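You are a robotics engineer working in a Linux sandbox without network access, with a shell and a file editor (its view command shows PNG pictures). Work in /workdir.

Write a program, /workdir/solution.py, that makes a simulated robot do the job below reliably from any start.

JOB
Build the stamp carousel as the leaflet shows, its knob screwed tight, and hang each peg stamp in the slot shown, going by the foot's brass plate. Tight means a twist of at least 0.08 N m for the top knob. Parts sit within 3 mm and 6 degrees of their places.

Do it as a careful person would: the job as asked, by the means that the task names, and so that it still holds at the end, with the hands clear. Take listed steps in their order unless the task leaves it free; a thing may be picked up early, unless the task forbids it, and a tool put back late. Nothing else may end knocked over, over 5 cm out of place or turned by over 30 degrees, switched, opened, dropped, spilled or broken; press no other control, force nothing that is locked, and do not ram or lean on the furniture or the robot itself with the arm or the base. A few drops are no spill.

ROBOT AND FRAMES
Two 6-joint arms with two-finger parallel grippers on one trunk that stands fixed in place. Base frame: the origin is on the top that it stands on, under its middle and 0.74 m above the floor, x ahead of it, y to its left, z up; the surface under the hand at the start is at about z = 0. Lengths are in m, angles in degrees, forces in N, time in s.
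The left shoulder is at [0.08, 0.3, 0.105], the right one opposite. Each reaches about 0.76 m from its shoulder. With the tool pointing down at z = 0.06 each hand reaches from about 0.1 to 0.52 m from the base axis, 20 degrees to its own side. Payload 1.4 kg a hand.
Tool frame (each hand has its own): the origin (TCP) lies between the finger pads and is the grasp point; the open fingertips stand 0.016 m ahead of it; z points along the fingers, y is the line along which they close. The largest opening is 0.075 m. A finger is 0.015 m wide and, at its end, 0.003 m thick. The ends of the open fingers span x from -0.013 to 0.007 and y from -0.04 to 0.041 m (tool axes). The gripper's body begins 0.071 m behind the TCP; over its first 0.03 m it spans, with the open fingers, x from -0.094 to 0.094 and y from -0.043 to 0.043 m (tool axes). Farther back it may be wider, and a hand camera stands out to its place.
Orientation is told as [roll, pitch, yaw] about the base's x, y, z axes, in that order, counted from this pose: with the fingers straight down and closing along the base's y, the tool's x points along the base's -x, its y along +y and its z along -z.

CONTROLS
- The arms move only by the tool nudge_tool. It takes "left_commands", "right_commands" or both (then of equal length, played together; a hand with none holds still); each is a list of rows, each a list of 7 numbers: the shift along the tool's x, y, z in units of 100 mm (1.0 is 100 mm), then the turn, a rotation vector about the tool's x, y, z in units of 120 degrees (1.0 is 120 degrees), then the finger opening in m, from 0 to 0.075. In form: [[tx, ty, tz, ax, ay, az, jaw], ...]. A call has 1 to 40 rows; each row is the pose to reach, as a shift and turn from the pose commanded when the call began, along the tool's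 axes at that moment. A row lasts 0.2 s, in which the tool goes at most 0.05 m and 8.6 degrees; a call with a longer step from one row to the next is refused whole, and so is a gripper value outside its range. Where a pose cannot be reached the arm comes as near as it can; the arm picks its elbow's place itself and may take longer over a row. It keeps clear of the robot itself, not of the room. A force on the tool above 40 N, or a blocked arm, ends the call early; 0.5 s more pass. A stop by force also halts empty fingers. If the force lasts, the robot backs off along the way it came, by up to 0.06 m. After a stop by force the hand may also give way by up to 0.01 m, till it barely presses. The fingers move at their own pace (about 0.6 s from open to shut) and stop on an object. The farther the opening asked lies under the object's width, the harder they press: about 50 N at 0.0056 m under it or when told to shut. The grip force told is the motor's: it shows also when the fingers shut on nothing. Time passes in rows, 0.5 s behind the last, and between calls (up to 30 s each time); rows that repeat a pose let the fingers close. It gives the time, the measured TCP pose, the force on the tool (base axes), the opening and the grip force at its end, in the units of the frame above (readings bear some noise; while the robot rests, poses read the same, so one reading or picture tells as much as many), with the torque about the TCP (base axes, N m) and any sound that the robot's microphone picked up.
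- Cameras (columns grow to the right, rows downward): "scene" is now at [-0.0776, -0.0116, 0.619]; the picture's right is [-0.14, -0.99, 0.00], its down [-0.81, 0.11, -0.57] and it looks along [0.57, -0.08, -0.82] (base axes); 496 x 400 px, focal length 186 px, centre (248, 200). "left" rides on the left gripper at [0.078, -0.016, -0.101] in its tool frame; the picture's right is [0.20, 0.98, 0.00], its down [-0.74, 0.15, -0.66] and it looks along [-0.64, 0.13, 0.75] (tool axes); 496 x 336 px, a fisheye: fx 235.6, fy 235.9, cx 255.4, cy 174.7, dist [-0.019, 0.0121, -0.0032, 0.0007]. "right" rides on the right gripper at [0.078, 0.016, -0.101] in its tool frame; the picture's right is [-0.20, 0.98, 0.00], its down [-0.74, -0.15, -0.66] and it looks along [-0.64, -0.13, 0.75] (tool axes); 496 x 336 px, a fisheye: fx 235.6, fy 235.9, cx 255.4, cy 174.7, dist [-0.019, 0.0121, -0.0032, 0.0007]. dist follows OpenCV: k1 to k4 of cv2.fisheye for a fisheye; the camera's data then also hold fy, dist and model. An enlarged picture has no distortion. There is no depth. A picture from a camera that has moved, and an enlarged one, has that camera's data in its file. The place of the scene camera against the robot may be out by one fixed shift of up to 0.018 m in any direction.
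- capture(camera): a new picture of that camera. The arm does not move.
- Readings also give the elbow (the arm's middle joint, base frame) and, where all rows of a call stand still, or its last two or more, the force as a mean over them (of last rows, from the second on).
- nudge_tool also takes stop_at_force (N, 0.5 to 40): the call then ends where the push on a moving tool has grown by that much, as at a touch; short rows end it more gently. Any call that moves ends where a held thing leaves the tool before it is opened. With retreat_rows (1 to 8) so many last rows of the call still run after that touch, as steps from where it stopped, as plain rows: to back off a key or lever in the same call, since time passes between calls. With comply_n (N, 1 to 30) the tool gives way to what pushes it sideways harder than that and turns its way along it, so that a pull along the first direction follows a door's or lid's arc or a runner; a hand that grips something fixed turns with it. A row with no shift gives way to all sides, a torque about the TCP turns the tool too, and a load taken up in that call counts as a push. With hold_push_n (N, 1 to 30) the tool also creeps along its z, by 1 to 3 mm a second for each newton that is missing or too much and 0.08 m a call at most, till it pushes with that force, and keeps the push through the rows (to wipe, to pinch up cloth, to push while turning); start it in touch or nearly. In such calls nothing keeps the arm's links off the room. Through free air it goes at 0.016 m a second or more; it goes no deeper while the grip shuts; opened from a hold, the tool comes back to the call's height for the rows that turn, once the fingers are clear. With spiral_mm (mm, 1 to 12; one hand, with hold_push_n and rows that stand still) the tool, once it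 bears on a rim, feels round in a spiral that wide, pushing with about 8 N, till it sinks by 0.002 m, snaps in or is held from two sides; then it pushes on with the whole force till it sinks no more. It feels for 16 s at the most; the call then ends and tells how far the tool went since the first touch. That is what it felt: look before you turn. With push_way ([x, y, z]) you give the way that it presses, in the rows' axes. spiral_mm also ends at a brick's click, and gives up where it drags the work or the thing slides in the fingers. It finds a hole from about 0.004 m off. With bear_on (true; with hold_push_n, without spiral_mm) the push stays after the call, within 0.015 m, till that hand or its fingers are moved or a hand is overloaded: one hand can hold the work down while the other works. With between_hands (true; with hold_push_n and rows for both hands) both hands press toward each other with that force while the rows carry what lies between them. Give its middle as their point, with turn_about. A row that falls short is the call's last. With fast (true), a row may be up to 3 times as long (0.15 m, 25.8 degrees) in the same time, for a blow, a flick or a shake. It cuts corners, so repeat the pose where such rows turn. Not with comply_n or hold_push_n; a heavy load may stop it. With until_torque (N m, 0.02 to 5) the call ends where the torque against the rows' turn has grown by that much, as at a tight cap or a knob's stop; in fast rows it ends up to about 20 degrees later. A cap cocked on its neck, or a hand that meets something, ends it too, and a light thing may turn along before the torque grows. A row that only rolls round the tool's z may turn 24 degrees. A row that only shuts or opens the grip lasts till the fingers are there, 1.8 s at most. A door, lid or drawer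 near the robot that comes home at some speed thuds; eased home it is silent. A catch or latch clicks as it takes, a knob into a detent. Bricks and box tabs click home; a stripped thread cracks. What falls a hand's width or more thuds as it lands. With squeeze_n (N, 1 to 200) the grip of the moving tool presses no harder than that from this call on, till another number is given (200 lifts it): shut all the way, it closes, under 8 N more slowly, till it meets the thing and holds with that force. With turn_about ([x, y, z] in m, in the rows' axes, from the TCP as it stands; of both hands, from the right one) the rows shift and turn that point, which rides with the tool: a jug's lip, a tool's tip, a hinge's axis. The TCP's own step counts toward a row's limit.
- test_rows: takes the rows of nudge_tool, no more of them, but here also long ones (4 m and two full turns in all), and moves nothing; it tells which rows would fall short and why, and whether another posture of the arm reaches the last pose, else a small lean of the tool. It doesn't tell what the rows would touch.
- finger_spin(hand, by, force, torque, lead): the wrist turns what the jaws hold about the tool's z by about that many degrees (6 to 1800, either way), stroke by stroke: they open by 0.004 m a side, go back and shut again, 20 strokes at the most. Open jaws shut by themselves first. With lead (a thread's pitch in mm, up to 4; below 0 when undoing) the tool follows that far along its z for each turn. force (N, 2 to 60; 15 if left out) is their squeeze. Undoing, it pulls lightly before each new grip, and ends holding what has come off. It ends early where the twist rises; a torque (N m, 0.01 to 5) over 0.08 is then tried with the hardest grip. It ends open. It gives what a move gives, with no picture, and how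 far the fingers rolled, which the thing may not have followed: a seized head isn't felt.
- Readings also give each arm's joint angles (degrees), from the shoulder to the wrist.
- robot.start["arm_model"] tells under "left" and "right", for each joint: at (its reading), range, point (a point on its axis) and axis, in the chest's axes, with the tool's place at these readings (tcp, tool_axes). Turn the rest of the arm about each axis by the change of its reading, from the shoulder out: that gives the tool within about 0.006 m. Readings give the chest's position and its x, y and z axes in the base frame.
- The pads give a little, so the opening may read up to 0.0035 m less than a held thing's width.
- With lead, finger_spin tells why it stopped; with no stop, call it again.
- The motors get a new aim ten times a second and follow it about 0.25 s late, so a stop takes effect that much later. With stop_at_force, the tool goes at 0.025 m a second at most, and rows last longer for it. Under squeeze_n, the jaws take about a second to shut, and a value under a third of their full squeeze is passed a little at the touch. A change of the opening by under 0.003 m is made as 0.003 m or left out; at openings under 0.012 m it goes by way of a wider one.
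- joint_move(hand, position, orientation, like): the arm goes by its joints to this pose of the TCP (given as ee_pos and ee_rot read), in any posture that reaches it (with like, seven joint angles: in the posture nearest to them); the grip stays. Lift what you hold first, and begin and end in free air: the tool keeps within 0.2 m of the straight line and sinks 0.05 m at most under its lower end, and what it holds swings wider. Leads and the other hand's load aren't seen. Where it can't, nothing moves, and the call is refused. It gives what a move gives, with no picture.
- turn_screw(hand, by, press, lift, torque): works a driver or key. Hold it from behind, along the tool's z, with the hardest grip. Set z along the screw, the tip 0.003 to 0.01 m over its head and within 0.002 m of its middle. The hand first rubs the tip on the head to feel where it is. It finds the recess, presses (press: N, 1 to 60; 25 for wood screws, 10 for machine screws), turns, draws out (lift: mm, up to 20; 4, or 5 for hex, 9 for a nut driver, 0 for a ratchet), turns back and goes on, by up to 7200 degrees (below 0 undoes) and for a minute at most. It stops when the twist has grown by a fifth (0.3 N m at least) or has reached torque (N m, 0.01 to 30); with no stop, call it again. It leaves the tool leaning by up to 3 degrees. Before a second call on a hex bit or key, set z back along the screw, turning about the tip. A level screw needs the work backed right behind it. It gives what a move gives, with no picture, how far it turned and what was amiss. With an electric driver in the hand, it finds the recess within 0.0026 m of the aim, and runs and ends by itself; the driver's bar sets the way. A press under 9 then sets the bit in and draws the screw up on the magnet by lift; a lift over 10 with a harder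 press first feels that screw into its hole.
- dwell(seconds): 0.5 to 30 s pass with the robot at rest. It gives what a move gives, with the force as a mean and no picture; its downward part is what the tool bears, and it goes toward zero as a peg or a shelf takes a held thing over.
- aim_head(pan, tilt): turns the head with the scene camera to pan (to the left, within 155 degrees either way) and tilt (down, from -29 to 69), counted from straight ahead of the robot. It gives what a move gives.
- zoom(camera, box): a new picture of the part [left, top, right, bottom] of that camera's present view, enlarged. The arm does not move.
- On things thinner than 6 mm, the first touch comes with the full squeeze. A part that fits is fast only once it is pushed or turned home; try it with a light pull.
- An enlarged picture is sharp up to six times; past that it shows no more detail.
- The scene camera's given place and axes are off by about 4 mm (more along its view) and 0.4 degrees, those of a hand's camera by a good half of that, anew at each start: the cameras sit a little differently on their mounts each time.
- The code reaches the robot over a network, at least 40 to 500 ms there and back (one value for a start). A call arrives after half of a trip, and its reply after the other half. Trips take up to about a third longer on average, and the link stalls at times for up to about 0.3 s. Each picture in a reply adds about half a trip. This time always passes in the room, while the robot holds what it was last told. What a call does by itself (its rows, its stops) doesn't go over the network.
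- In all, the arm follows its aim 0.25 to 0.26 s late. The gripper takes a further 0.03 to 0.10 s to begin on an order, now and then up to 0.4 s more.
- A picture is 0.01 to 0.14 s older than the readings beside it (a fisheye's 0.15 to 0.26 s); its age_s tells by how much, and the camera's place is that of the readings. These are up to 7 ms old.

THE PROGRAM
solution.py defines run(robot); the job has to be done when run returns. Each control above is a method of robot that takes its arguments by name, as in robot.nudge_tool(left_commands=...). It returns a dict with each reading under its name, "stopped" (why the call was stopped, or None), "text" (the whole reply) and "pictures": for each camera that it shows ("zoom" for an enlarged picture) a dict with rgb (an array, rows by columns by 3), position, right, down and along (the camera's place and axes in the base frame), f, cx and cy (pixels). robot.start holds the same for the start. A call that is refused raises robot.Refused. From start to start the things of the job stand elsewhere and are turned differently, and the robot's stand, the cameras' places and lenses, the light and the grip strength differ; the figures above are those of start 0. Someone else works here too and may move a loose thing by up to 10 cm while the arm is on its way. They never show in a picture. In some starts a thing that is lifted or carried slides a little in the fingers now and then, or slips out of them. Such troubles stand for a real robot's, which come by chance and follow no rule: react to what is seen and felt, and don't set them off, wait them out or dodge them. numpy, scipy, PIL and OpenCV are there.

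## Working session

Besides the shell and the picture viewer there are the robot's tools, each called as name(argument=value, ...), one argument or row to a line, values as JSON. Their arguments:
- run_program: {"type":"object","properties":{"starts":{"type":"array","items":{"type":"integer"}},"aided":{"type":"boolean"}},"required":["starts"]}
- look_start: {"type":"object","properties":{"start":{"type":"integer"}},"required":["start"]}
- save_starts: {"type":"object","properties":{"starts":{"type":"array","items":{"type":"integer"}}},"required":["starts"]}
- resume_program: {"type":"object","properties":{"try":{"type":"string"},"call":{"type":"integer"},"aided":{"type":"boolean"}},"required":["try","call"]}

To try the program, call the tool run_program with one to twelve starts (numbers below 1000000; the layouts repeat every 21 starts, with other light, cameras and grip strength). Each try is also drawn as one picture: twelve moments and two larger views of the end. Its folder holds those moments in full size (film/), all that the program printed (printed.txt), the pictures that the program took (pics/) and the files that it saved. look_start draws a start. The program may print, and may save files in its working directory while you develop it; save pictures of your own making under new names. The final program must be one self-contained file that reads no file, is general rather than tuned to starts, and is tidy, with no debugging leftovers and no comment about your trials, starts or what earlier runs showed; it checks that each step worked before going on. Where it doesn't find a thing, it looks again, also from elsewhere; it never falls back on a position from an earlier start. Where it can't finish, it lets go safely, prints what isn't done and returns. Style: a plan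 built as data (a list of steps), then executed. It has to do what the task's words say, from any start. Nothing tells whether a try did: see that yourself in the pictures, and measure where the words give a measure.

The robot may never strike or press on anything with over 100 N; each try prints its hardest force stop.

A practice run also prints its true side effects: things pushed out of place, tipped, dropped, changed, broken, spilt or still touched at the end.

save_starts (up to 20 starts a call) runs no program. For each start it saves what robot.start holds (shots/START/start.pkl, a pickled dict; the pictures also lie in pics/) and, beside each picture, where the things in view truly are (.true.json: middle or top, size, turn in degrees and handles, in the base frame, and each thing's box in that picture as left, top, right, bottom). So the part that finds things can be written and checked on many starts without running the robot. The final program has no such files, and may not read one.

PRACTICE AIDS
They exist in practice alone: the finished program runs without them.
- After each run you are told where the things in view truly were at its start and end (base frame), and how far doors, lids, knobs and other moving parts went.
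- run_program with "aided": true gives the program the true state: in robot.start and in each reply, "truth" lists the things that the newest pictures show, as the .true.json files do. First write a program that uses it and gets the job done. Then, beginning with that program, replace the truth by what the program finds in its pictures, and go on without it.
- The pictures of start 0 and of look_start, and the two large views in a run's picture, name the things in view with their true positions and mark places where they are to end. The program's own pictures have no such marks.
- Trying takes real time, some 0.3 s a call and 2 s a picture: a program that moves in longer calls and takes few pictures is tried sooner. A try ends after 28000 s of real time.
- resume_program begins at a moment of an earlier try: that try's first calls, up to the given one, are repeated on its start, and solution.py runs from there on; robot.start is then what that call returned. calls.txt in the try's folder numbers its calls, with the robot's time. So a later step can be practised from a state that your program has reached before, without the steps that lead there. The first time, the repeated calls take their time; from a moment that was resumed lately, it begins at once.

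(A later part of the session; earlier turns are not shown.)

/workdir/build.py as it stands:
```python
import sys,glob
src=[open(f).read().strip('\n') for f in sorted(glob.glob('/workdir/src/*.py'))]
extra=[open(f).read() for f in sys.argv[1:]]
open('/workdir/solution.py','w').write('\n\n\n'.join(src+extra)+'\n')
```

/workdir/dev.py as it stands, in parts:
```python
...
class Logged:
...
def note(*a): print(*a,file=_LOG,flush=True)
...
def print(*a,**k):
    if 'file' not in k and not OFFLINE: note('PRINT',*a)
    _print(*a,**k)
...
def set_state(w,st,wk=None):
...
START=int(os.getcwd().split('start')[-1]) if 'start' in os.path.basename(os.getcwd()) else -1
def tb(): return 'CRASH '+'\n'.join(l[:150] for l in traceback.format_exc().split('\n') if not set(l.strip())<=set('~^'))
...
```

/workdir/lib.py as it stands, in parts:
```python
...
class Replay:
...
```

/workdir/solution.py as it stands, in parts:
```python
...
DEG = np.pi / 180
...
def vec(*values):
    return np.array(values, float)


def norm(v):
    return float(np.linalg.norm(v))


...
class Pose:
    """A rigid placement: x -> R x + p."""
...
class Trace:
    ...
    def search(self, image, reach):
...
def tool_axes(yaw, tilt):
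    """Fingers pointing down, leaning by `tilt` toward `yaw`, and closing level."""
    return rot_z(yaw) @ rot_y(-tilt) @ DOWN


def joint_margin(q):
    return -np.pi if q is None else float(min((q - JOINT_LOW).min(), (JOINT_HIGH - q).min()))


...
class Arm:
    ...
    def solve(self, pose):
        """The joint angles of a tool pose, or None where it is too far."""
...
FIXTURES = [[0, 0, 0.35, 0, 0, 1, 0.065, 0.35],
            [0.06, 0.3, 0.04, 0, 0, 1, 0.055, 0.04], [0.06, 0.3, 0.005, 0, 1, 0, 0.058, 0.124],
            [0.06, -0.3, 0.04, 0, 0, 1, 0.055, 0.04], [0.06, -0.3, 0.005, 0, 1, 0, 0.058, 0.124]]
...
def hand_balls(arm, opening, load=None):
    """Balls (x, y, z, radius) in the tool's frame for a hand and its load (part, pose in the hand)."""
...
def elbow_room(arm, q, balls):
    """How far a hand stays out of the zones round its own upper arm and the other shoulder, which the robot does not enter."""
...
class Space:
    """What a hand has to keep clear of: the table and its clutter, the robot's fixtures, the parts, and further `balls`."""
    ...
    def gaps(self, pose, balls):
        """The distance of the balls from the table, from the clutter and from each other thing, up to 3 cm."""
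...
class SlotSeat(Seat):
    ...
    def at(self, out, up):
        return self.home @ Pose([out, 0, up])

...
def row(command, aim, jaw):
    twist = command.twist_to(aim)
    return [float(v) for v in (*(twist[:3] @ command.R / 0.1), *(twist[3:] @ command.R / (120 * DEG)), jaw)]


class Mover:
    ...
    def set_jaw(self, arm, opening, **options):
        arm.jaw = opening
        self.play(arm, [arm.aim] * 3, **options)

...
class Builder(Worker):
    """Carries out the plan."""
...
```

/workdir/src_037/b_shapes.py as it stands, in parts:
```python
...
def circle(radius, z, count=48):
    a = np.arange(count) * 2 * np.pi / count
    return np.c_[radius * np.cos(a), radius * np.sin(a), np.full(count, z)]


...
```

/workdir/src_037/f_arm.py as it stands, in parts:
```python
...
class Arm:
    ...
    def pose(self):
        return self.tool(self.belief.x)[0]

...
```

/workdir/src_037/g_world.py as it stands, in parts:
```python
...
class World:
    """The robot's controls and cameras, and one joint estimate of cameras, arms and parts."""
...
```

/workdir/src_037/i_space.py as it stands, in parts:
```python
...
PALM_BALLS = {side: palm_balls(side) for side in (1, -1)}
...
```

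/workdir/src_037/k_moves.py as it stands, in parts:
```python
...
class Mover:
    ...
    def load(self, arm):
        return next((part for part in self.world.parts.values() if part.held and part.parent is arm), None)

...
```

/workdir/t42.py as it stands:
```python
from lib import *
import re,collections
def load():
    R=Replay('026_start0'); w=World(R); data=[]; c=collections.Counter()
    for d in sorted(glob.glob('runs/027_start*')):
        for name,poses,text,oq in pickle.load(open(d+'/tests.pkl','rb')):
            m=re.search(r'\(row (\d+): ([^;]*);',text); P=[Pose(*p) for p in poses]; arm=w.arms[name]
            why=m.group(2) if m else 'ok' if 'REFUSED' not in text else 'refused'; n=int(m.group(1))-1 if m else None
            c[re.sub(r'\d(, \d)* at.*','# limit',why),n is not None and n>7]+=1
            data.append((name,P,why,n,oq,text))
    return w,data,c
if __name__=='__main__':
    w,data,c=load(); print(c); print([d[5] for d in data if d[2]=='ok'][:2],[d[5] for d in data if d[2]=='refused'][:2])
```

View /workdir/o.png

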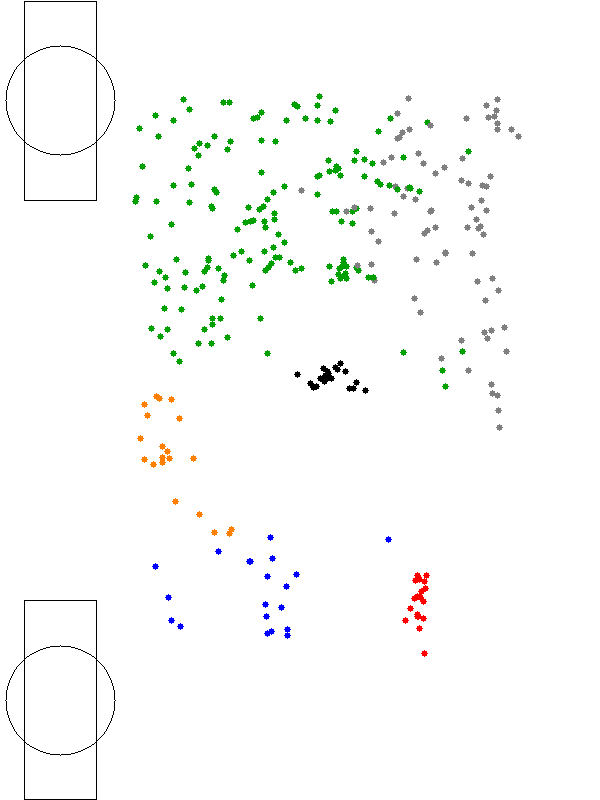

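```bash
cd /workdir; cat > t84.py <<'EOF'
from lib import *
pts=[]
for d in sorted(glob.glob('runs/03[067]_start*')+glob.glob('runs/02[458]_start*')):
    cks=sorted(glob.glob(d+'/ck*.pkl'),key=lambda f:int(f.split('ck')[-1][:-4]))
    if not cks or os.path.exists(d+'/first.txt'): continue
    try:
        R=Replay(d[5:]); w=World(R); set_state(w,pickle.load(open(cks[min(1,len(cks)-1)],'rb')))
    except Exception as e: print(d,e); continue
    for p in w.parts.values():
        if p.known and not p.mounted and p.name!='foot': pts.append((d[5:],p.name,*(w.pose(p).p[:2]*1e3)))
pickle.dump(pts,open('pts.pkl','wb'))
def dplate(x,y): return np.hypot(max(x-96,0),max(200-abs(y),0))
for key in (lambda t:dplate(*t[2:]),lambda t:np.hypot(t[2]-60,abs(t[3])-300),lambda t:np.hypot(t[2],t[3]),lambda t:t[2]):
  for s,k,x,y in sorted(pts,key=key)[:14]: print(s,k,round(x),round(y),'plate %.0f col %.0f mast %.0f'%(dplate(x,y),np.hypot(x-60,abs(y)-300),np.hypot(x,y)))
  print()
EOF
python3 t84.py; ls exp*.py; grep -l test_rows exp*.py
```

```text
037_start59 black 116 -202 plate 20 col 113 mast 233
028_start17 black 118 -205 plate 22 col 112 mast 236
025_start17 black 118 -205 plate 22 col 112 mast 236
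028_start38 black 126 -200 plate 30 col 120 mast 237
025_start11 purple 136 206 plate 40 col 121 mast 247
028_start11 purple 136 206 plate 40 col 121 mast 247
037_start57 purple 138 201 plate 42 col 126 mast 244
036_start53 purple 139 204 plate 43 col 125 mast 247
025_start15 purple 139 202 plate 43 col 126 mast 246
030_start36 purple 140 202 plate 44 col 127 mast 246
037_start60 black 141 -201 plate 45 col 128 mast 245
028_start32 purple 141 204 plate 45 col 126 mast 248
036_start43 brown 142 -231 plate 46 col 107 mast 271
028_start34 yellow 144 237 plate 48 col 105 mast 277

028_start19 yellow 145 273 plate 49 col 89 mast 309
025_start19 yellow 145 272 plate 49 col 89 mast 308
028_start40 yellow 146 269 plate 50 col 91 mast 307
037_start59 yellow 153 287 plate 57 col 93 mast 325
037_start61 yellow 153 275 plate 57 col 96 mast 315
028_start17 yellow 158 284 plate 62 col 100 mast 325
025_start17 yellow 158 284 plate 62 col 100 mast 325
036_start50 black 144 -240 plate 48 col 103 mast 280
028_start38 yellow 163 289 plate 67 col 104 mast 332
028_start34 yellow 144 237 plate 48 col 105 mast 277
037_start59 grey 164 -281 plate 68 col 105 mast 325
028_start33 yellow 160 267 plate 64 col 105 mast 311
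028_start13 yellow 146 239 plate 50 col 106 mast 281
025_start12 yellow 161 268 plate 65 col 106 mast 312

036_start50 brown 86 -102 plate 98 col 200 mast 133
024_start8 brown 94 -103 plate 97 col 200 mast 140
036_start43 swheel 136 -37 plate 168 col 274 mast 141
030_start29 brown 98 -107 plate 93 col 196 mast 146
037_start65 swheel 148 -4 plate 203 col 309 mast 148
028_start22 swheel 145 -35 plate 172 col 278 mast 149
037_start57 swheel 148 -17 plate 190 col 297 mast 149
036_start44 swheel 150 -4 plate 203 col 309 mast 150
030_start36 swheel 150 -16 plate 192 col 298 mast 151
037_start64 swheel 147 -36 plate 172 col 278 mast 151
025_start15 swheel 150 -15 plate 193 col 299 mast 151
028_start23 swheel 153 0 plate 208 col 314 mast 153
036_start50 knob 142 60 plate 147 col 254 mast 154
028_start40 knob 142 61 plate 147 col 253 mast 155

036_start50 brown 86 -102 plate 98 col 200 mast 133
024_start8 brown 94 -103 plate 97 col 200 mast 140
030_start29 brown 98 -107 plate 93 col 196 mast 146
037_start59 brown 105 -130 plate 71 col 176 mast 167
028_start17 brown 107 -132 plate 69 col 174 mast 170
025_start17 brown 107 -132 plate 69 col 174 mast 170
028_start38 brown 115 -128 plate 75 col 181 mast 172
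037_start59 black 116 -202 plate 20 col 113 mast 233
028_start17 black 118 -205 plate 22 col 112 mast 236
025_start17 black 118 -205 plate 22 col 112 mast 236
028_start38 black 126 -200 plate 30 col 120 mast 237
025_start11 purple 136 206 plate 40 col 121 mast 247
028_start11 purple 136 206 plate 40 col 121 mast 247
036_start43 swheel 136 -37 plate 168 col 274 mast 141

exp1.py
exp10.py
exp11.py
exp12.py
exp13.py
exp14.py
exp15.py
exp16.py
exp2.py
exp3.py
exp4.py
exp5.py
exp6.py
exp7.py
exp8.py
exp9.py
```

```bash
cd /workdir; ls runs/027*; python3 - <<'EOF'
import pickle,glob
for f in glob.glob('/workdir/runs/027*/*.pkl'):
    d=pickle.load(open(f,'rb')); print(f,type(d),len(d))
    try:
        for e in d[:60]:
            s=str(e)
            if 'short' in s or 'body' in s: print(s[-900:]); print('---'); break
    except Exception as e: print(e)
EOF
grep -n "sc.pkl" *.py; cat t44.py | head -50; cat dev.py
```

```text
runs/027_start0:
calls.txt
dev.txt
film
film.png
pics
printed.txt
solution.py
start.pkl
tests.pkl

runs/027_start1:
calls.txt
dev.txt
film
film.png
pics
printed.txt
solution.py
start.pkl
tests.pkl

runs/027_start2:
calls.txt
dev.txt
film
film.png
pics
printed.txt
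solution.py
start.pkl
tests.pkl

runs/027_start3:
calls.txt
dev.txt
film
film.png
pics
printed.txt
solution.py
start.pkl
tests.pkl

runs/027_start4:
calls.txt
dev.txt
film
film.png
pics
printed.txt
solution.py
start.pkl
tests.pkl
/workdir/runs/027_start3/start.pkl <class 'dict'> 24
slice(None, 60, None)
/workdir/runs/027_start3/tests.pkl <class 'list'> 998
 array([[-0.24855583,  0.96428711,  0.09148972],
       [ 0.90493072,  0.26485915, -0.3330916 ],
       [-0.34542783,  0.        , -0.93844532]])), (array([0.15131438, 0.16842176, 0.07352565]), array([[-0.24855583,  0.96428711,  0.09148972],
       [ 0.90493072,  0.26485915, -0.3330916 ],
       [-0.34542783,  0.        , -0.93844532]])), (array([0.14824564, 0.16614456, 0.07234363]), array([[-0.24855583,  0.96428711,  0.09148972],
       [ 0.90493072,  0.26485915, -0.3330916 ],
       [-0.34542783,  0.        , -0.93844532]]))], "left hand would fall short: row 32, 33, 34, 35, 36, 37, 38 (row 32: the arm would meet the robot's body; short by 0.004 m and 0.0 degrees; no clear posture reaches the last pose from here; it does with the tool turned by [-4.0, 14.0, -5.0] degrees about the base axes)", array([-0.4410905 , -0.60370626,  1.77220821,  1.38374319,  1.42221296,
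       -0.21789493]))
---
/workdir/runs/027_start0/start.pkl <class 'dict'> 24
slice(None, 60, None)
/workdir/runs/027_start0/tests.pkl <class 'list'> 1256
4,  0.0073716 ]), array([[-0.76376147,  0.11283801,  0.6355596 ],
       [ 0.08673527,  0.9936134 , -0.07217624],
       [-0.63964475,  0.        , -0.76867067]])), (array([ 0.08101669, -0.20191914,  0.00484274]), array([[-0.76376147,  0.11283801,  0.6355596 ],
       [ 0.08673527,  0.9936134 , -0.07217624],
       [-0.63964475,  0.        , -0.76867067]])), (array([ 0.0781947 , -0.20320024,  0.00231387]), array([[-0.76376147,  0.11283801,  0.6355596 ],
       [ 0.08673527,  0.9936134 , -0.07217624],
       [-0.63964475,  0.        , -0.76867067]]))], 'left hand would fall short: row 17, 18, 19, 20, 21, 22, 23, 24, 25, 26, 27, 28, 29, 30, 31, 32, 33, 34, 35, 36, 37, 38 (row 17: the arm would meet the other arm; short by 0.007 m and 0.0 degrees; no clear posture reaches the last pose from here)', array([-0.44910156, -0.60553765,  1.77576635,  1.3745758 ,  1.42301986,
       -0.22334231]))
---
/workdir/runs/027_start4/start.pkl <class 'dict'> 24
slice(None, 60, None)
/workdir/runs/027_start4/tests.pkl <class 'list'> 1762
0773,  0.37808296,  0.23362746],
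       [ 0.36584574,  0.92577172, -0.0954129 ],
       [-0.25235968,  0.        , -0.9676335 ]])), (array([ 0.20556599, -0.35416665,  0.02037848]), array([[-0.89580773,  0.37808296,  0.23362746],
       [ 0.36584574,  0.92577172, -0.0954129 ],
       [-0.25235968,  0.        , -0.9676335 ]])), (array([ 0.20313148, -0.35684485,  0.01867541]), array([[-0.89580773,  0.37808296,  0.23362746],
       [ 0.36584574,  0.92577172, -0.0954129 ],
       [-0.25235968,  0.        , -0.9676335 ]]))], "right hand would fall short: row 30, 31, 32, 33, 34, 35, 36, 37, 38 (row 30: the arm would meet the robot's body; short by 0.006 m and 0.0 degrees; no clear posture reaches the last pose from here; it does with the tool turned by [-27.0, 11.0, -8.0] degrees about the base axes)", array([-0.45629669, -0.60367911,  1.77327193,  1.37313378,  1.41630228,
       -0.22176581]))
---
/workdir/runs/027_start1/start.pkl <class 'dict'> 24
slice(None, 60, None)
/workdir/runs/027_start1/tests.pkl <class 'list'> 1623
.07818442]), array([[-0.773324  ,  0.44686559,  0.44975675],
       [ 0.38628601,  0.89460111, -0.2246597 ],
       [-0.50274557,  0.        , -0.86443443]])), (array([0.23871831, 0.20174638, 0.07475692]), array([[-0.773324  ,  0.44686559,  0.44975675],
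       [ 0.38628601,  0.89460111, -0.2246597 ],
       [-0.50274557,  0.        , -0.86443443]])), (array([0.2379763 , 0.19982241, 0.07132942]), array([[-0.773324  ,  0.44686559,  0.44975675],
       [ 0.38628601,  0.89460111, -0.2246597 ],
       [-0.50274557,  0.        , -0.86443443]]))], "left hand would fall short: row 35, 36, 37, 38 (row 35: the arm would meet the robot's body; short by 0.005 m and 0.0 degrees; no clear posture reaches the last pose from here; it does with the tool turned by [-3.0, 14.0, -5.0] degrees about the base axes)", array([-0.43909158, -0.60128865,  1.77941986,  1.36739433,  1.42804296,
       -0.21669315]))
---
/workdir/runs/027_start2/start.pkl <class 'dict'> 24
slice(None, 60, None)
/workdir/runs/027_start2/tests.pkl <class 'list'> 1934
, -0.35714686,  0.07793508]), array([[-0.95535261,  0.1595539 ,  0.24868442],
       [ 0.15440833,  0.98718922, -0.04019348],
       [-0.2519116 ,  0.        , -0.96775025]])), (array([ 0.10351052, -0.35802053,  0.07522388]), array([[-0.95535261,  0.1595539 ,  0.24868442],
       [ 0.15440833,  0.98718922, -0.04019348],
       [-0.2519116 ,  0.        , -0.96775025]])), (array([ 0.1007023 , -0.3588942 ,  0.07251268]), array([[-0.95535261,  0.1595539 ,  0.24868442],
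       [ 0.15440833,  0.98718922, -0.04019348],
       [-0.2519116 ,  0.        , -0.96775025]]))], "right hand would fall short: row 21, 22, 23, 24, 25, 26, 27, 28, 29, 30, 31, 32, 33, 34, 35, 36, 37, 38 (row 21: the arm would meet the robot's body; short by 0.005 m and 0.0 degrees; no clear posture reaches the last pose from here)", array([-0.4550186 , -0.60383664,  1.77598905,  1.37648112,  1.41426716,
       -0.22734396]))
---
t44.py:17:pickle.dump((Ts,lab,Q,PT,AX),open('sc.pkl','wb'))
t45.py:3:Ts,lab,Q,PT,AX=pickle.load(open('sc.pkl','rb'))
from t42 import *
w,data,c=load()
# samples mirrored to the left arm: boundary (1) and free (0)
Ts=[];lab=[];Q=[]
M=np.diag([1,-1,1.])
L=w.arms['left']; rng=np.random.default_rng(0)
def add(name,T,l):
    if name=='right': T=Pose(M@T.p,M@T.R@M)
    q=L.solve(T)
    if q is not None: Ts.append(np.c_[T.R,T.p]); lab.append(l); Q.append(q)
for name,P,why,n,oq,text in data:
    if 'meet' in why and n>7:
        add(name,Pose((P[n].p+P[n-1].p)/2,P[n].R),1 if 'body' in why else 2)
        if n>12: add(name,P[rng.integers(7,n-3)],0)
    elif why=='ok': add(name,P[-1],0)
Ts,lab,Q=map(np.array,(Ts,lab,Q)); PT=np.array([L.chain(q)[1] for q in Q]); AX=np.array([L.chain(q)[2] for q in Q])
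pickle.dump((Ts,lab,Q,PT,AX),open('sc.pkl','wb'))
def world(p): return Ts[:,:,:3]@(np.array(p)*MM)+Ts[:,:,3]
im=np.full((1000,1500,3),255,'u1')
for k,(name,p) in enumerate((('cam',(88,-18,-112)),('tip',(0,0,16)),('back',(-90,0,-70)))):
    X=world(p)-L.shoulder; e=AX[:,1]; f=np.cross(e,UP)
    r,s,z=(X*f).sum(1),(X*e).sum(1),X[:,2]
    for i in np.argsort(lab):
        col=[(200,200,200),(0,0,255),(255,0,0)][lab[i]]
        if abs(s[i])<0.025: cv2.circle(im,(int(k*500+200+r[i]*1500),int(250-z[i]*1500)),2,col,-1)
        if abs(z[i])<0.025: cv2.circle(im,(int(k*500+200+r[i]*1500),int(750-s[i]*1500)),2,col,-1)
    for y in(250,750): cv2.drawMarker(im,(k*500+200,y),(0,128,0)); cv2.circle(im,(k*500+230,y),75,(0,128,0))
    cv2.putText(im,name,(k*500+10,20),0,.6,(0,0,0))
cv2.imwrite('o.png',im)

# ======== dev helpers
import pickle, time, os, traceback
class Logged:
    def __init__(s, robot):
        s.robot=robot; s.start=robot.start; s.Refused=robot.Refused; s.log=[]; s.n=0
    def __getattr__(s, name):
        f=getattr(s.robot,name)
        def g(**kw):
            t=time.time(); s.n+=1
            r=f(**kw)
            k={a:b for a,b in r.items() if a not in('pictures',)}
            k['pictures']={c:{a:b for a,b in p.items() if a!='rgb'} for c,p in r.get('pictures',{}).items()}
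            s.log.append((name,kw,k,time.time()-t))
            return r
        return g
    def save(s): pickle.dump(s.log,open('log.pkl','wb'))
OFFLINE=os.path.basename(os.getcwd())=='workdir'; SNAP=True
_LOG=open('/dev/null' if OFFLINE else 'dev.txt','w')
def note(*a): print(*a,file=_LOG,flush=True)
np.set_printoptions(precision=1,suppress=True,linewidth=200)
_U=np.repeat([1e3,57.3],3)
def _overlay(w,s):
    view=s.view; im=(255*(view.rgb[:,:,::-1]/255.)**0.7).astype('u1'); x=w.belief.x
    for o in outlines(view,w.camera(s.camera,view,x)[0],{k:b[:2] for k,b in w.bodies(s.camera,x).items()}):
        if o.piece.material=='robot' or o.piece.kind=='rim': continue
        for p in o.uv[o.free]: cv2.circle(im,tuple(np.round(p*8).astype(int)),5,(0,255,0),-1,cv2.LINE_AA,3)
    return im
_measure=World.measure; _fit=World.fit
def _ff(w,*a,**k):
    r=_fit(w,*a,**k)
    if getattr(w,'_grab',False): w.tallies=r[2]; w._grab=False
    return r
World.fit=_ff
def _m(w,s,*a,**k):
    w._grab=True
    if k.get('aligned') or OFFLINE: return _measure(w,s,*a,**k)
    os.makedirs('m',exist_ok=True); n=w.robot.n
    if SNAP: st=state_of(w); st['P']=st['P']; st['camera']=s.camera; st['names']=a[0] if a else None; pickle.dump(st,open(f'm/{n:04d}.pkl','wb'))
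    before=w.frames(w.belief.x); v=_measure(w,s,*a,**k); after=w.frames(w.belief.x)
    cv2.imwrite(f'm/{n:04d}.jpg',_overlay(w,s))
    t=f'{n} see {s.camera} {"zoom" if s.view.dist is None else "full"} n={sum(x.found for x in w.tallies.values()):.0f} low='+','.join(f'{k}:{x.share:.2f}/{x.count:.0f}'+'!'*(v.get(k)==False) for k,x in w.tallies.items() if x.share<0.65 and x.count>6)
    for a in w.arms.values():
        if a.name==s.camera: t+=f' dtool={before[a][0].twist_to(after[a][0])*_U}'
    for p in w.parts.values():
        if p.known and isinstance(p.parent,Arm) and w.foot.known:
            L=w.local(p); F=w.pose(w.foot).inverse()@w.pose(p); sp=w.tallies.get(p.name,Tally()); sp=sp.share,sp.count
            t+=f' held {p.name} {sp[0]:.2f}/{sp[1]:.0f} off={w.belief.x[w.belief.at[p.name]]*_U} onfoot={F.p*1e3} lean={F.axis[:2]*57.3}'+(f' yaw={azimuth(F.R[:,0])/DEG:.1f}' if p.keyed else '')
    note(t); return v
World.measure=_m
_play=Mover.play
def _r(m,arm,aims,**k):
    def log(stopped):
        r=[e for e in m.world.robot.log[-2:] if e[0]=='nudge_tool'][-1][2]
        note(f"{m.world.robot.n} move {arm.name} {len(aims)} t={r['clock']} at={arm.pose.p*1e3} miss={arm.reading.twist_to(aims[-1])*_U} w={arm.opening*1e3:.1f} F={r[arm.name+'_wrist_force']} T={r[arm.name+'_torque']}",r['stopped'] or '',r.get('sound') or r.get('sounds') or [l for l in r['text'].split('\n') if 'sound' in l or 'hear' in l] or '')
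    try: r=_play(m,arm,aims,**k)
    except Trouble: log(None); raise
    log(r); return r
Mover.play=_r
_print=print
def print(*a,**k):
    if 'file' not in k and not OFFLINE: note('PRINT',*a)
    _print(*a,**k)
_take=Worker.take
def _t(k,part,pick):
    note('=====',part.name,pick.grip.arm.name,'tilt %.0f spin %.0f cost %.1f/%.1f'%(pick.grip.tilt/DEG*np.sign(pick.grip.on_part.axis[0]),pick.spin/DEG,pick.cost,pick.crowding),'at',k.world.pose(part).p*1e3,'out',pick.way_out*1e3); return _take(k,part,pick)
Worker.take=_t
_find=Finder.find; _best=Finder.best
def _b(f,part,rests):
    r=_best(f,part,rests); f.scores[part.name]=max(f.scores.get(part.name,0),r[0]); return r
_tried=Finder.tried
def _b(f,part,pose,**k):
    r=_tried(f,part,pose,**k); f.__dict__.setdefault('scores',{}); f.scores[part.name]=max(f.scores.get(part.name,0),r[0]); return r
def _f(f,parts,least):
    parts=list(parts); f.scores={}; r=_find(f,parts,least); w=f.world
    note('find',f.sighting.camera,'zoom'*(f.sighting.view.dist is None),' '.join(f"{p.name}:{f.scores.get(p.name,0):.2f}"+(f'@{w.pose(p).p*1e3}{w.pose(p).axis}' if p.known and p.last_place is not None else '') for p in parts)); return r
Finder.find=_f; Finder.tried=_b
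_do=Builder.persist
def _d(k,name,action,*args):
    t=time.time(); c=time.process_time(); n=k.world.robot.n; _do(k,name,action,*args); w=k.world
    job=args[0] if args and isinstance(args[0],Job) else None
    use='calls %d real %.0f cpu %.0f'%(w.robot.n-n,time.time()-t,time.process_time()-c)
    if job and job.done:
        L=w.local(job.part); home=job.seat(w,job.part).home; v=Pose(job.part.pivot*UP); d=(home@v).inverse()@L@v
        W=w.parts['swheel' if w.parts['swheel'].mounted else 'lwheel']
        note('DONE',job.name,'off',d.p*1e3,rotvec(d.R)/DEG,'wheel',rotvec(w.local(W).R)/DEG if W.mounted else '',use)
    else: note('FAILED' if job else 'END',name,use)
    checkpoint(k,name)
Builder.persist=_d
_glide=Mover.glide
PLAN=make_plan()
def _pp(p): return p.p,p.R
def state_of(w,worker=None):
    return dict(x=w.belief.x.copy(),P=w.belief.P.astype('f8' if worker else 'f4'),white=w.white,fence=w.fence,clutter=w.clutter,n=w.robot.n,
        views={k:dict(v.__dict__,rgb=None,stated=(v.stated.p,v.stated.R)) for k,v in w.full_view.items()},
        parts={k:(p.parent.name if p.parent else None,(p.rest.p,p.rest.R) if p.rest is not None else None) for k,p in w.parts.items()},
        extra={k:{a:b for a,b in p.__dict__.items() if isinstance(b,(bool,int,float,str)) or a=='last_place'} for k,p in w.parts.items()},
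        readings={k:(a.reading.p,a.reading.R,a.joints,a.opening) for k,a in w.arms.items()},
        commands={k:(_pp(a.command),a.droop.copy(),[_pp(p) for p in a.way_back]) for k,a in w.arms.items()},
        jobs={j.name:j.part.name for s in PLAN for j in s if j.part},done={j.name:j.done for s in PLAN for j in s},
        arms={k:(a.lag,a.base_angle,a.mount.p,a.mount.R,a.jaw) for k,a in w.arms.items()})
def set_state(w,st,wk=None):
    w.belief.x,w.belief.P,w.white,w.fence=st['x'].copy(),st['P'].astype(float),st['white'],st['fence']
    w.clutter=st.get('clutter',[])
    for k,d in st['views'].items(): v=View.__new__(View); v.__dict__=dict(d,stated=Pose(*d['stated'])); w.full_view[k]=v
    for k,(par,rest) in st['parts'].items():
        p=w.parts[k]; p.parent=w.arms.get(par) or w.parts.get(par); p.rest=rest and Pose(*rest); p.__dict__.update(st.get('extra',{}).get(k,{}))
    for k,(lag,b,p,R,j) in st['arms'].items():
        a=w.arms[k]; a.lag,a.base_angle,a.mount,a.jaw=lag,b,Pose(p,R),j
        if 'readings' in st: r=st['readings'][k]; a.reading,a.joints,a.opening=Pose(r[0],r[1]),r[2],r[3]
        a.mishaps=[]; a.held_width=a.opening
        if 'commands' in st: c=st['commands'][k]; a.command,a.droop,a.way_back=Pose(*c[0]),c[1].copy(),[Pose(*p) for p in c[2]]
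    for s in PLAN:
        for j in s: j.part=w.parts.get(st.get('jobs',{}).get(j.name)); j.done=st.get('done',{}).get(j.name,bool(j.part and j.part.mounted)); j.looks=0
def checkpoint(worker,label):
    w=worker.world; w.call('dwell',seconds=0.5)
    pickle.dump(state_of(w,worker),open(f'ck{w.robot.n}.pkl','wb')); note('CHECKPOINT',w.robot.n,label); w.robot.save()
def restore(robot,run,n):
    f=f'/workdir/runs/{run}/ck{n}.pkl'; st=pickle.load(open(f if os.path.exists(f) else f'/workdir/runs/{run}/m/{n:04d}.pkl','rb')); first=robot.start
    robot.start=pickle.load(open(f'/workdir/runs/{run}/start.pkl','rb')); pickle.dump(robot.start,open('start.pkl','wb'))
    open('first.txt','w').write(str(n)); w=World(robot); robot.n=n; wk=Builder(w); set_state(w,st,wk)
    return wk
def begin(robot):
    pickle.dump(dict(robot.start),open('start.pkl','wb')); return Builder(World(robot))
START=int(os.getcwd().split('start')[-1]) if 'start' in os.path.basename(os.getcwd()) else -1
def tb(): return 'CRASH '+'\n'.join(l[:150] for l in traceback.format_exc().split('\n') if not set(l.strip())<=set('~^'))
def run(robot):
    robot=Logged(robot)
    try: begin(robot).build(PLAN)
    except Exception: note(tb()); _print('CRASH')
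    finally: robot.save()
def go_on(k):
    jobs=[j for s in PLAN for j in s]
    for step in PLAN+[jobs]:
        if not all(j.done for j in step) or step is jobs:
            if not k.complete(step): break
    k.persist('clearing the hands',k.wind_up); print([j.name for j in jobs if not j.done])
```

```bash
cd /workdir; cat > exp17.py <<'EOF'
def run(robot):
    k=Builder(World(Logged(robot))); out=[]; rng=np.random.default_rng(START); t0=time.time()
    try:
        for arm in k.arms: k.set_jaw(arm,0.032)
        while time.time()-t0<330:
            arm=k.arms[rng.integers(2)]; side=arm.side if rng.random()<0.8 else -arm.side
            x,y=rng.uniform(0.095,0.145),side*rng.uniform(0.17,0.32)
            R=tool_axes(rng.uniform(-np.pi,np.pi),rng.uniform(-52,45)*DEG)
            P=[Pose([x,y,z],R) for z in np.linspace(0.09,0.018,37)]
            qs=[arm.solve(p) for p in P[::6]]
            if min(map(joint_margin,qs))<1*DEG: continue
            hb=hand_balls(arm,0.032)
            if elbow_room(arm,qs[0],hb)<-0.005: continue
            first=[Pose([0.25,y,0.12],arm.reading.R),Pose([0.2,y,0.1],R)]
            if joint_margin(arm.solve(first[1]))<0: continue
            r=robot.test_rows(**{arm.name+'_commands':[row(arm.command,p,0.032) for p in first+P]})
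            out.append((arm.name,[(p.p,p.R) for p in first+P],r['text'],arm.opening))
    except Exception: note(tb())
    finally: pickle.dump(out,open('tests.pkl','wb')); print(len(out))
EOF
python3 build.py dev.py exp17.py; grep -n "def row\|def set_jaw" solution.py; cat t42.py | head -30
```

```text
1796:def row(command, aim, jaw):
1883:    def set_jaw(self, arm, opening, **options):
from lib import *
import re,collections
def load():
    R=Replay('026_start0'); w=World(R); data=[]; c=collections.Counter()
    for d in sorted(glob.glob('runs/027_start*')):
        for name,poses,text,oq in pickle.load(open(d+'/tests.pkl','rb')):
            m=re.search(r'\(row (\d+): ([^;]*);',text); P=[Pose(*p) for p in poses]; arm=w.arms[name]
            why=m.group(2) if m else 'ok' if 'REFUSED' not in text else 'refused'; n=int(m.group(1))-1 if m else None
            c[re.sub(r'\d(, \d)* at.*','# limit',why),n is not None and n>7]+=1
            data.append((name,P,why,n,oq,text))
    return w,data,c
if __name__=='__main__':
    w,data,c=load(); print(c); print([d[5] for d in data if d[2]=='ok'][:2],[d[5] for d in data if d[2]=='refused'][:2])
```

run_program(
  starts=[0,1,2,3],
)

```text
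start 0: the program ran to its end; ended at 199 s after 970 calls; force stops 0; side effects: none; picture: runs/038_start0/film.png
truly, at the start (base frame, m): carousel foot middle [0.327, 0.029, 0.073], turned -89.0 degrees; brass collar middle [0.494, 0.284, 0.004], turned -178.0 degrees; spindle sleeve middle [0.445, 0.148, 0.018], turned -152.0 degrees; large slotted wheel middle [0.417, -0.214, 0.009], turned -84.0 degrees; spindle sleeve middle [0.414, 0.102, 0.018], turned 164.0 degrees; small slotted wheel middle [0.175, -0.101, 0.009], turned -64.0 degrees; brass collar middle [0.399, 0.263, 0.004], turned -164.0 degrees; large red peg stamp middle [0.181, 0.091, 0.027], turned -163.0 degrees; large orange peg stamp middle [0.335, 0.23, 0.027], turned -166.0 degrees; large yellow peg stamp middle [0.191, 0.216, 0.027], turned -179.0 degrees; large green peg stamp middle [0.34, 0.122, 0.027], turned -167.0 degrees; large teal peg stamp middle [0.273, 0.153, 0.027], turned -179.0 degrees; large blue peg stamp middle [0.352, 0.177, 0.027], turned 171.0 degrees; large purple peg stamp middle [0.275, 0.259, 0.027], turned 169.0 degrees; large pink peg stamp middle [0.33, 0.279, 0.027], turned 178.0 degrees; small white peg stamp middle [0.286, -0.186, 0.024], turned 172.0 degrees
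truly, at the end (base frame, m): carousel foot middle [0.327, 0.029, 0.073], turned -89.0 degrees; brass collar middle [0.494, 0.284, 0.004], turned -178.0 degrees; spindle sleeve middle [0.445, 0.148, 0.018], turned -152.0 degrees; large slotted wheel middle [0.417, -0.214, 0.009], turned -84.0 degrees; spindle sleeve middle [0.414, 0.102, 0.018], turned 164.0 degrees; small slotted wheel middle [0.175, -0.101, 0.009], turned -64.0 degrees; brass collar middle [0.399, 0.263, 0.004], turned -164.0 degrees; large red peg stamp middle [0.181, 0.091, 0.027], turned -163.0 degrees; large orange peg stamp middle [0.335, 0.23, 0.027], turned -166.0 degrees; large yellow peg stamp middle [0.191, 0.216, 0.027], turned -179.0 degrees; large green peg stamp middle [0.34, 0.122, 0.027], turned -167.0 degrees; large teal peg stamp middle [0.273, 0.153, 0.027], turned -179.0 degrees; large blue peg stamp middle [0.352, 0.177, 0.027], turned 171.0 degrees; large purple peg stamp middle [0.275, 0.259, 0.027], turned 169.0 degrees; large pink peg stamp middle [0.33, 0.279, 0.027], turned 178.0 degrees; small white peg stamp middle [0.286, -0.186, 0.024], turned 172.0 degrees
968

start 1: the program ran to its end; ended at 122 s after 1197 calls; force stops 0; side effects: none; picture: runs/038_start1/film.png
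truly, at the start (base frame, m): carousel foot middle [0.331, 0.022, 0.073], turned -82.0 degrees; brass collar middle [0.482, 0.215, 0.004], turned -162.0 degrees; spindle sleeve middle [0.403, 0.204, 0.018], turned -167.0 degrees; large slotted wheel middle [0.418, -0.216, 0.009], turned -98.0 degrees; spindle sleeve middle [0.491, 0.016, 0.018], turned 146.0 degrees; small slotted wheel middle [0.14, -0.038, 0.009], turned -107.0 degrees; brass collar middle [0.418, 0.247, 0.004], turned -168.0 degrees; large red peg stamp middle [0.221, 0.101, 0.027], turned -159.0 degrees; large orange peg stamp middle [0.328, 0.24, 0.027], turned -179.0 degrees; large yellow peg stamp middle [0.214, 0.264, 0.027], turned 170.0 degrees; large green peg stamp middle [0.343, 0.141, 0.027], turned -176.0 degrees; large teal peg stamp middle [0.167, 0.071, 0.027], turned 167.0 degrees; large blue peg stamp middle [0.336, 0.189, 0.027], turned 169.0 degrees; large purple peg stamp middle [0.216, 0.208, 0.027], turned 150.0 degrees; large pink peg stamp middle [0.284, 0.158, 0.027], turned 171.0 degrees; small white peg stamp middle [0.281, -0.207, 0.024], turned 171.0 degrees
truly, at the end (base frame, m): carousel foot middle [0.331, 0.022, 0.073], turned -82.0 degrees; brass collar middle [0.482, 0.215, 0.004], turned -162.0 degrees; spindle sleeve middle [0.403, 0.204, 0.018], turned -167.0 degrees; large slotted wheel middle [0.418, -0.216, 0.009], turned -98.0 degrees; spindle sleeve middle [0.491, 0.016, 0.018], turned 146.0 degrees; small slotted wheel middle [0.14, -0.038, 0.009], turned -107.0 degrees; brass collar middle [0.418, 0.247, 0.004], turned -168.0 degrees; large red peg stamp middle [0.221, 0.101, 0.027], turned -159.0 degrees; large orange peg stamp middle [0.328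, 0.24, 0.027], turned -179.0 degrees; large yellow peg stamp middle [0.214, 0.264, 0.027], turned 170.0 degrees; large green peg stamp middle [0.343, 0.141, 0.027], turned -176.0 degrees; large teal peg stamp middle [0.167, 0.071, 0.027], turned 167.0 degrees; large blue peg stamp middle [0.336, 0.189, 0.027], turned 169.0 degrees; large purple peg stamp middle [0.216, 0.208, 0.027], turned 150.0 degrees; large pink peg stamp middle [0.284, 0.158, 0.027], turned 171.0 degrees; small white peg stamp middle [0.281, -0.207, 0.024], turned 171.0 degrees
1195

start 2: the program ran to its end; ended at 67 s after 1306 calls; force stops 0; side effects: none; picture: runs/038_start2/film.png
truly, at the start (base frame, m): carousel foot middle [0.349, 0.012, 0.073], turned -84.0 degrees; brass collar middle [0.488, 0.283, 0.004], turned 179.0 degrees; spindle sleeve middle [0.485, 0.1, 0.018], turned 168.0 degrees; large slotted wheel middle [0.405, -0.22, 0.009], turned -91.0 degrees; spindle sleeve middle [0.441, 0.042, 0.018], turned -170.0 degrees; small slotted wheel middle [0.144, -0.004, 0.009], turned -114.0 degrees; brass collar middle [0.407, 0.212, 0.004], turned 171.0 degrees; large red peg stamp middle [0.223, 0.12, 0.027], turned -170.0 degrees; large orange peg stamp middle [0.378, 0.269, 0.027], turned 166.0 degrees; large yellow peg stamp middle [0.261, 0.288, 0.027], turned 149.0 degrees; large green peg stamp middle [0.329, 0.134, 0.027], turned -163.0 degrees; large teal peg stamp middle [0.278, 0.166, 0.027], turned -177.0 degrees; large blue peg stamp middle [0.319, 0.225, 0.027], turned 157.0 degrees; large purple peg stamp middle [0.159, 0.129, 0.027], turned -149.0 degrees; large pink peg stamp middle [0.319, 0.304, 0.027], turned 176.0 degrees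; small white peg stamp middle [0.271, -0.231, 0.024], turned 159.0 degrees
truly, at the end (base frame, m): carousel foot middle [0.349, 0.012, 0.073], turned -84.0 degrees; brass collar middle [0.488, 0.283, 0.004], turned 179.0 degrees; spindle sleeve middle [0.485, 0.1, 0.018], turned 168.0 degrees; large slotted wheel middle [0.405, -0.22, 0.009], turned -91.0 degrees; spindle sleeve middle [0.441, 0.042, 0.018], turned -170.0 degrees; small slotted wheel middle [0.144, -0.004, 0.009], turned -114.0 degrees; brass collar middle [0.407, 0.212, 0.004], turned 171.0 degrees; large red peg stamp middle [0.223, 0.12, 0.027], turned -170.0 degrees; large orange peg stamp middle [0.378, 0.269, 0.027], turned 166.0 degrees; large yellow peg stamp middle [0.261, 0.288, 0.027], turned 149.0 degrees; large green peg stamp middle [0.329, 0.134, 0.027], turned -163.0 degrees; large teal peg stamp middle [0.278, 0.166, 0.027], turned -177.0 degrees; large blue peg stamp middle [0.319, 0.225, 0.027], turned 157.0 degrees; large purple peg stamp middle [0.159, 0.129, 0.027], turned -149.0 degrees; large pink peg stamp middle [0.319, 0.304, 0.027], turned 176.0 degrees; small white peg stamp middle [0.271, -0.231, 0.024], turned 159.0 degrees
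1304

start 3: the program ran to its end; ended at 274 s after 849 calls; force stops 0; side effects: none; picture: runs/038_start3/film.png
truly, at the start (base frame, m): carousel foot middle [0.34, 0.037, 0.073], turned -91.0 degrees; brass collar middle [0.497, 0.301, 0.004], turned 155.0 degrees; spindle sleeve middle [0.415, 0.201, 0.018], turned -160.0 degrees; large slotted wheel middle [0.419, -0.228, 0.009], turned -90.0 degrees; spindle sleeve middle [0.498, 0.11, 0.018], turned 154.0 degrees; small slotted wheel middle [0.171, 0.001, 0.009], turned -73.0 degrees; brass collar middle [0.467, 0.173, 0.004], turned -169.0 degrees; large red peg stamp middle [0.167, 0.112, 0.027], turned -165.0 degrees; large orange peg stamp middle [0.265, 0.173, 0.027], turned 179.0 degrees; large yellow peg stamp middle [0.223, 0.298, 0.027], turned 163.0 degrees; large green peg stamp middle [0.445, 0.014, 0.027], turned 171.0 degrees; large teal peg stamp middle [0.218, 0.132, 0.027], turned 168.0 degrees; large blue peg stamp middle [0.364, 0.224, 0.027], turned 164.0 degrees; large purple peg stamp middle [0.356, 0.133, 0.027], turned 176.0 degrees; large pink peg stamp middle [0.427, 0.278, 0.027], turned -177.0 degrees; small white peg stamp middle [0.25, -0.161, 0.024], turned -174.0 degrees
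truly, at the end (base frame, m): carousel foot middle [0.34, 0.037, 0.073], turned -91.0 degrees; brass collar middle [0.497, 0.301, 0.004], turned 155.0 degrees; spindle sleeve middle [0.415, 0.201, 0.018], turned -160.0 degrees; large slotted wheel middle [0.419, -0.228, 0.009], turned -90.0 degrees; spindle sleeve middle [0.498, 0.11, 0.018], turned 154.0 degrees; small slotted wheel middle [0.171, 0.001, 0.009], turned -73.0 degrees; brass collar middle [0.467, 0.173, 0.004], turned -169.0 degrees; large red peg stamp middle [0.167, 0.112, 0.027], turned -165.0 degrees; large orange peg stamp middle [0.265, 0.173, 0.027], turned 179.0 degrees; large yellow peg stamp middle [0.223, 0.298, 0.027], turned 163.0 degrees; large green peg stamp middle [0.445, 0.014, 0.027], turned 171.0 degrees; large teal peg stamp middle [0.218, 0.132, 0.027], turned 168.0 degrees; large blue peg stamp middle [0.364, 0.224, 0.027], turned 164.0 degrees; large purple peg stamp middle [0.356, 0.133, 0.027], turned 176.0 degrees; large pink peg stamp middle [0.427, 0.278, 0.027], turned -177.0 degrees; small white peg stamp middle [0.25, -0.161, 0.024], turned -174.0 degrees
847
```

```bash
cd /workdir
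cat > t85.py <<'EOF'
from lib import *
import re,collections
R=Replay('026_start0'); w=World(R); c=collections.Counter(); L=w.arms['left']; M=np.diag([1,-1,1.])
S=[]
for d in sorted(glob.glob('runs/038_start*')):
    for name,poses,text,op in pickle.load(open(d+'/tests.pkl','rb')):
        m=re.search(r'\(row (\d+): ([^;]*);',text); P=[Pose(*p) for p in poses]
        if name=='right': P=[Pose(M@T.p,M@T.R@M) for T in P]
        why=m.group(2) if m else 'ok' if 'REFUSED' not in text else 'refused'; n=int(m.group(1))-1 if m else None
        sh=re.search(r'short by ([\d.]+) m',text)
        c[re.sub(r'\d(, \d)* at.*','# limit',why),n is not None and n>3]+=1
        S.append((P,why,n,op,float(sh.group(1)) if sh else 0))
print(c)
def boxd(W,cn,h):
    Wm=W.copy(); Wm[...,1]=abs(Wm[...,1]); return np.linalg.norm(np.maximum(abs(Wm-cn)-h,0),axis=-1)
rows=[]
for P,why,n,op,sh in S:
    hb=hand_balls(L,op)
    def feat(T):
        W=T(hb[:,:3]); d=boxd(W,vec(.06,.3,0),vec(.036,.1,.02))-hb[:,3]; k=d.argmin()
        sp=Space.__new__(Space); sp.rows=np.array(FIXTURES); sp.clutter=[]
        g=sp.gaps(T,hb)[2:]
        q=L.solve(T)
        return d[k]*1e3,*(W[k]*1e3),*(hb[k,:3]*1e3),min(g[2],g[4])*1e3,min(g[1],g[3])*1e3,elbow_room(L,q,hb)*1e3,g[0]*1e3
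    if 'meet' in why and n>3: rows.append((1,*feat(P[n-1]),sh*1e3))
    elif why=='ok': rows.append((0,*feat(P[-1]),0))
A=np.array(rows); pickle.dump((A,S),open('plate.pkl','wb'))
B=A[A[:,0]==1]; clear=(B[:,9]>8)&(B[:,10]>8)
print(len(A),len(B),clear.sum()); print('box dist at boundary',np.percentile(B[clear,1],[0,5,25,50,75,95,100])); print('model gap at boundary',np.percentile(B[clear,8],[0,5,25,50,75,95,100]))
F=A[A[:,0]==0]; print('free',len(F),np.percentile(F[:,1],[0,1,5,25,50]),np.percentile(F[:,8],[0,1,5,25,50]))
np.set_printoptions(precision=0); print(B[clear][:40])
EOF
python3 t85.py
```

```text
Counter({("the arm would meet the robot's body", True): 2267, ('ok', False): 1219, ("the arm would meet the robot's body", False): 568, ('joint # limit', False): 260})
3486 2267 669
box dist at boundary [ 0.4   7.09 16.45 29.24 35.21 37.17 59.24]
model gap at boundary [-20.42 -16.16  -8.52  -1.94   1.98   6.27  20.22]
free 1219 [ 0.    2.59  7.   14.09 20.42] [-22.42 -20.12 -16.23  -9.74  -3.01]
[[  1.  37.  88. 196.  57.   7. -19.  16.  -1.  30.  16.  30.   3.]
 [  1.  11. 104. 196.  26. -29. -23. -10. -11.  30.   8.  30.   5.]
 [  1.  24. 114. 214.  36. -14. -20.   8.   4.  29.  10.  30.   4.]
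 [  1.  36.  66. 185.  52. -74. -38. -45.  -9.  29.  12.  28.   4.]
 [  1.  37.  79. 195.  57.  -7. -19.  16.  -3.  30.  16.  16.   4.]
 [  1.  36.  99. 207.  56. -10.  19.  12.   5.  22.   9.  30.   3.]
 [  1.  33.   4. 208.  46. -94. -43. -54.  -2.  30.  22.  30.   5.]
 [  1.  37.  89. 200.  57.  -7. -19.  16.   1.  30.   8.  -8.   4.]
 [  1.  13. 105. 192.  24.   7.  19.  12. -11.  26.  11.  30.   4.]
 [  1.  36. 106. 196.  54.   0. -16.  16.   6.  26.   9.  30.   5.]
 [  1.   9.  96. 191.  23.   7. -19.  16. -16.  30.  16.  30.   4.]
 [  1.  38. 103. 226.  57.  -7. -19.  16.   4.  27.   8.  30.   4.]
 [  1.  17. 105. 186.  23. -18. -21.   3. -10.  30.  30.  30.   5.]
 [  1.  33.  92. 195.  53.  -7.  19.  16.  -2.  30.  23.  30.   4.]
 [  1.  37.  87. 217.  57.  -7. -16.  16.  -1.  24.   9.  17.   4.]
 [  1.  17. 110. 194.  27.   7.  20.   8.  -3.  30.  17.  30.   5.]
 [  1.  21. 117. 220.  25.   7.  22.  -3.   2.  22.  10.  30.   3.]
 [  1.  35. 102. 210.  55.  -7.  19.  16.   3.  30.  17.  30.   5.]
 [  1.   4.  99. 203.  23.   7.  19.  16. -15.  21.  10.  30.   5.]
 [  1.  37.  93. 203.  57.   7.  16.  16.   3.  30.  13.  30.   4.]
 [  1.   7. 100. 195.  24.  -7. -20.   8. -16.  25.  13.  30.   5.]
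 [  1.  37. 104. 217.  57.  -7.  19.  16.   6.  30.  12.  30.   3.]
 [  1.  36. 102. 209.  55.  -7.  19.  16.   3.  30.  10.  30.   4.]
 [  1.  49. 109. 190.  66. -23. -22.  -3.   9.  30.  30.  11.   4.]
 [  1.  35. 106. 205.  53. -23. -22.  -3.  -5.  30.  23.  21.   4.]
 [  1.  37.  90. 200.  57.  -7. -19.  16.   2.  30.  18.  30.   4.]
 [  1.  45.  23. 168.  52. -94. -43. -54.   2.  30.  30.  14.   4.]
 [  1.  31.  98. 197.  51.  -7.  19.  16.  -1.  30.  25.  30.   4.]
 [  1.  13. 107. 196.  26.   7.  20.   8.  -7.  28.  15.  30.   4.]
 [  1.  19. 112. 198.  31. -23. -22.  -3.  -2.  30.  26.  30.   5.]
 [  1.  21. 115. 200.  29.   7.  23. -10.   1.  29.  16.  30.   4.]
 [  1.   6.  96. 194.  19.   1.  21.   3. -19.  30.  29.  30.   5.]
 [  1.  37.  96. 204.  57.   7. -16.  16.   2.  30.   8.  30.   4.]
 [  1.   9.  97. 191.  22.   7. -19.  12. -15.  26.  13.  30.   4.]
 [  1.  31. 102. 208.  51.  -7. -19.  16.   3.  30.  24.  25.   4.]
 [  1.  19.  92. 196.  38.   7. -19.  16. -14.  30.  29.  15.   4.]
 [  1.  15. 103. 191.  31. -29. -23. -10. -11.  30.  29.  30.   5.]
 [  1.  13. 105. 199.  29.   7.  19.  16.  -7.  30.  18.  30.   5.]
 [  1.   9. 104. 198.  24.   7. -22.  -3. -15.  30.  20.  30.   4.]
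 [  1.  38. 103. 218.  57.  -7.  19.  16.   4.  30.   8.  30.   3.]]
```

```bash
cd /workdir; cat > t86.py <<'EOF'
from lib import *
A,S=pickle.load(open('plate.pkl','rb'))
R=Replay('026_start0'); w=World(R); L=w.arms['left']
im=np.full((900,1500,3),255,'u1'); sc=5
for P,why,n,op,sh in S:
    if why=='ok': T=P[-1]; lab=0
    elif 'meet' in why and n>3: T=P[n-1]; lab=1
    else: continue
    q=L.solve(T); hb=hand_balls(L,op)
    if elbow_room(L,q,hb)<0.012: continue
    if (T(PALM_BALLS[1][:,:3])[:,2]-PALM_BALLS[1][:,3]).min()<0.065: continue
    x,y,z=T.p*1e3; y=abs(y)
    t=np.clip((z-18)/50,0,1); col=(200,200,200) if not lab else tuple(int(v) for v in cv2.applyColorMap(np.array([[255*t]],'u1'),cv2.COLORMAP_JET)[0,0])
    cv2.circle(im,(int((x-80)*sc),int((y-160)*sc)),4,col,-1)
    if 205<y<250: cv2.circle(im,(int(500+(x-80)*sc),int(500-z*sc)),3,(0,0,255) if lab else (200,200,200),-1)
    if x<105: cv2.circle(im,(int(900+(y-160)*sc),int(500-z*sc)),3,(0,0,255) if lab else (200,200,200),-1)
for x in range(90,151,10): cv2.putText(im,str(x),((x-80)*sc-10,15),0,.4,(0,0,0)); cv2.putText(im,str(x),(500+(x-80)*sc-10,515),0,.4,(0,0,0))
for y in range(170,321,10): cv2.putText(im,str(y),(0,(y-160)*sc),0,.4,(0,0,0)); cv2.putText(im,str(y),(900+(y-160)*sc-10,515),0,.4,(0,0,0))
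for z in range(0,91,10): cv2.putText(im,str(z),(500,500-z*sc),0,.4,(0,0,0)); cv2.putText(im,str(z),(900,500-z*sc),0,.4,(0,0,0))
cv2.imwrite('o.png',im)
EOF
python3 t86.py
```

```text
(no output)
```

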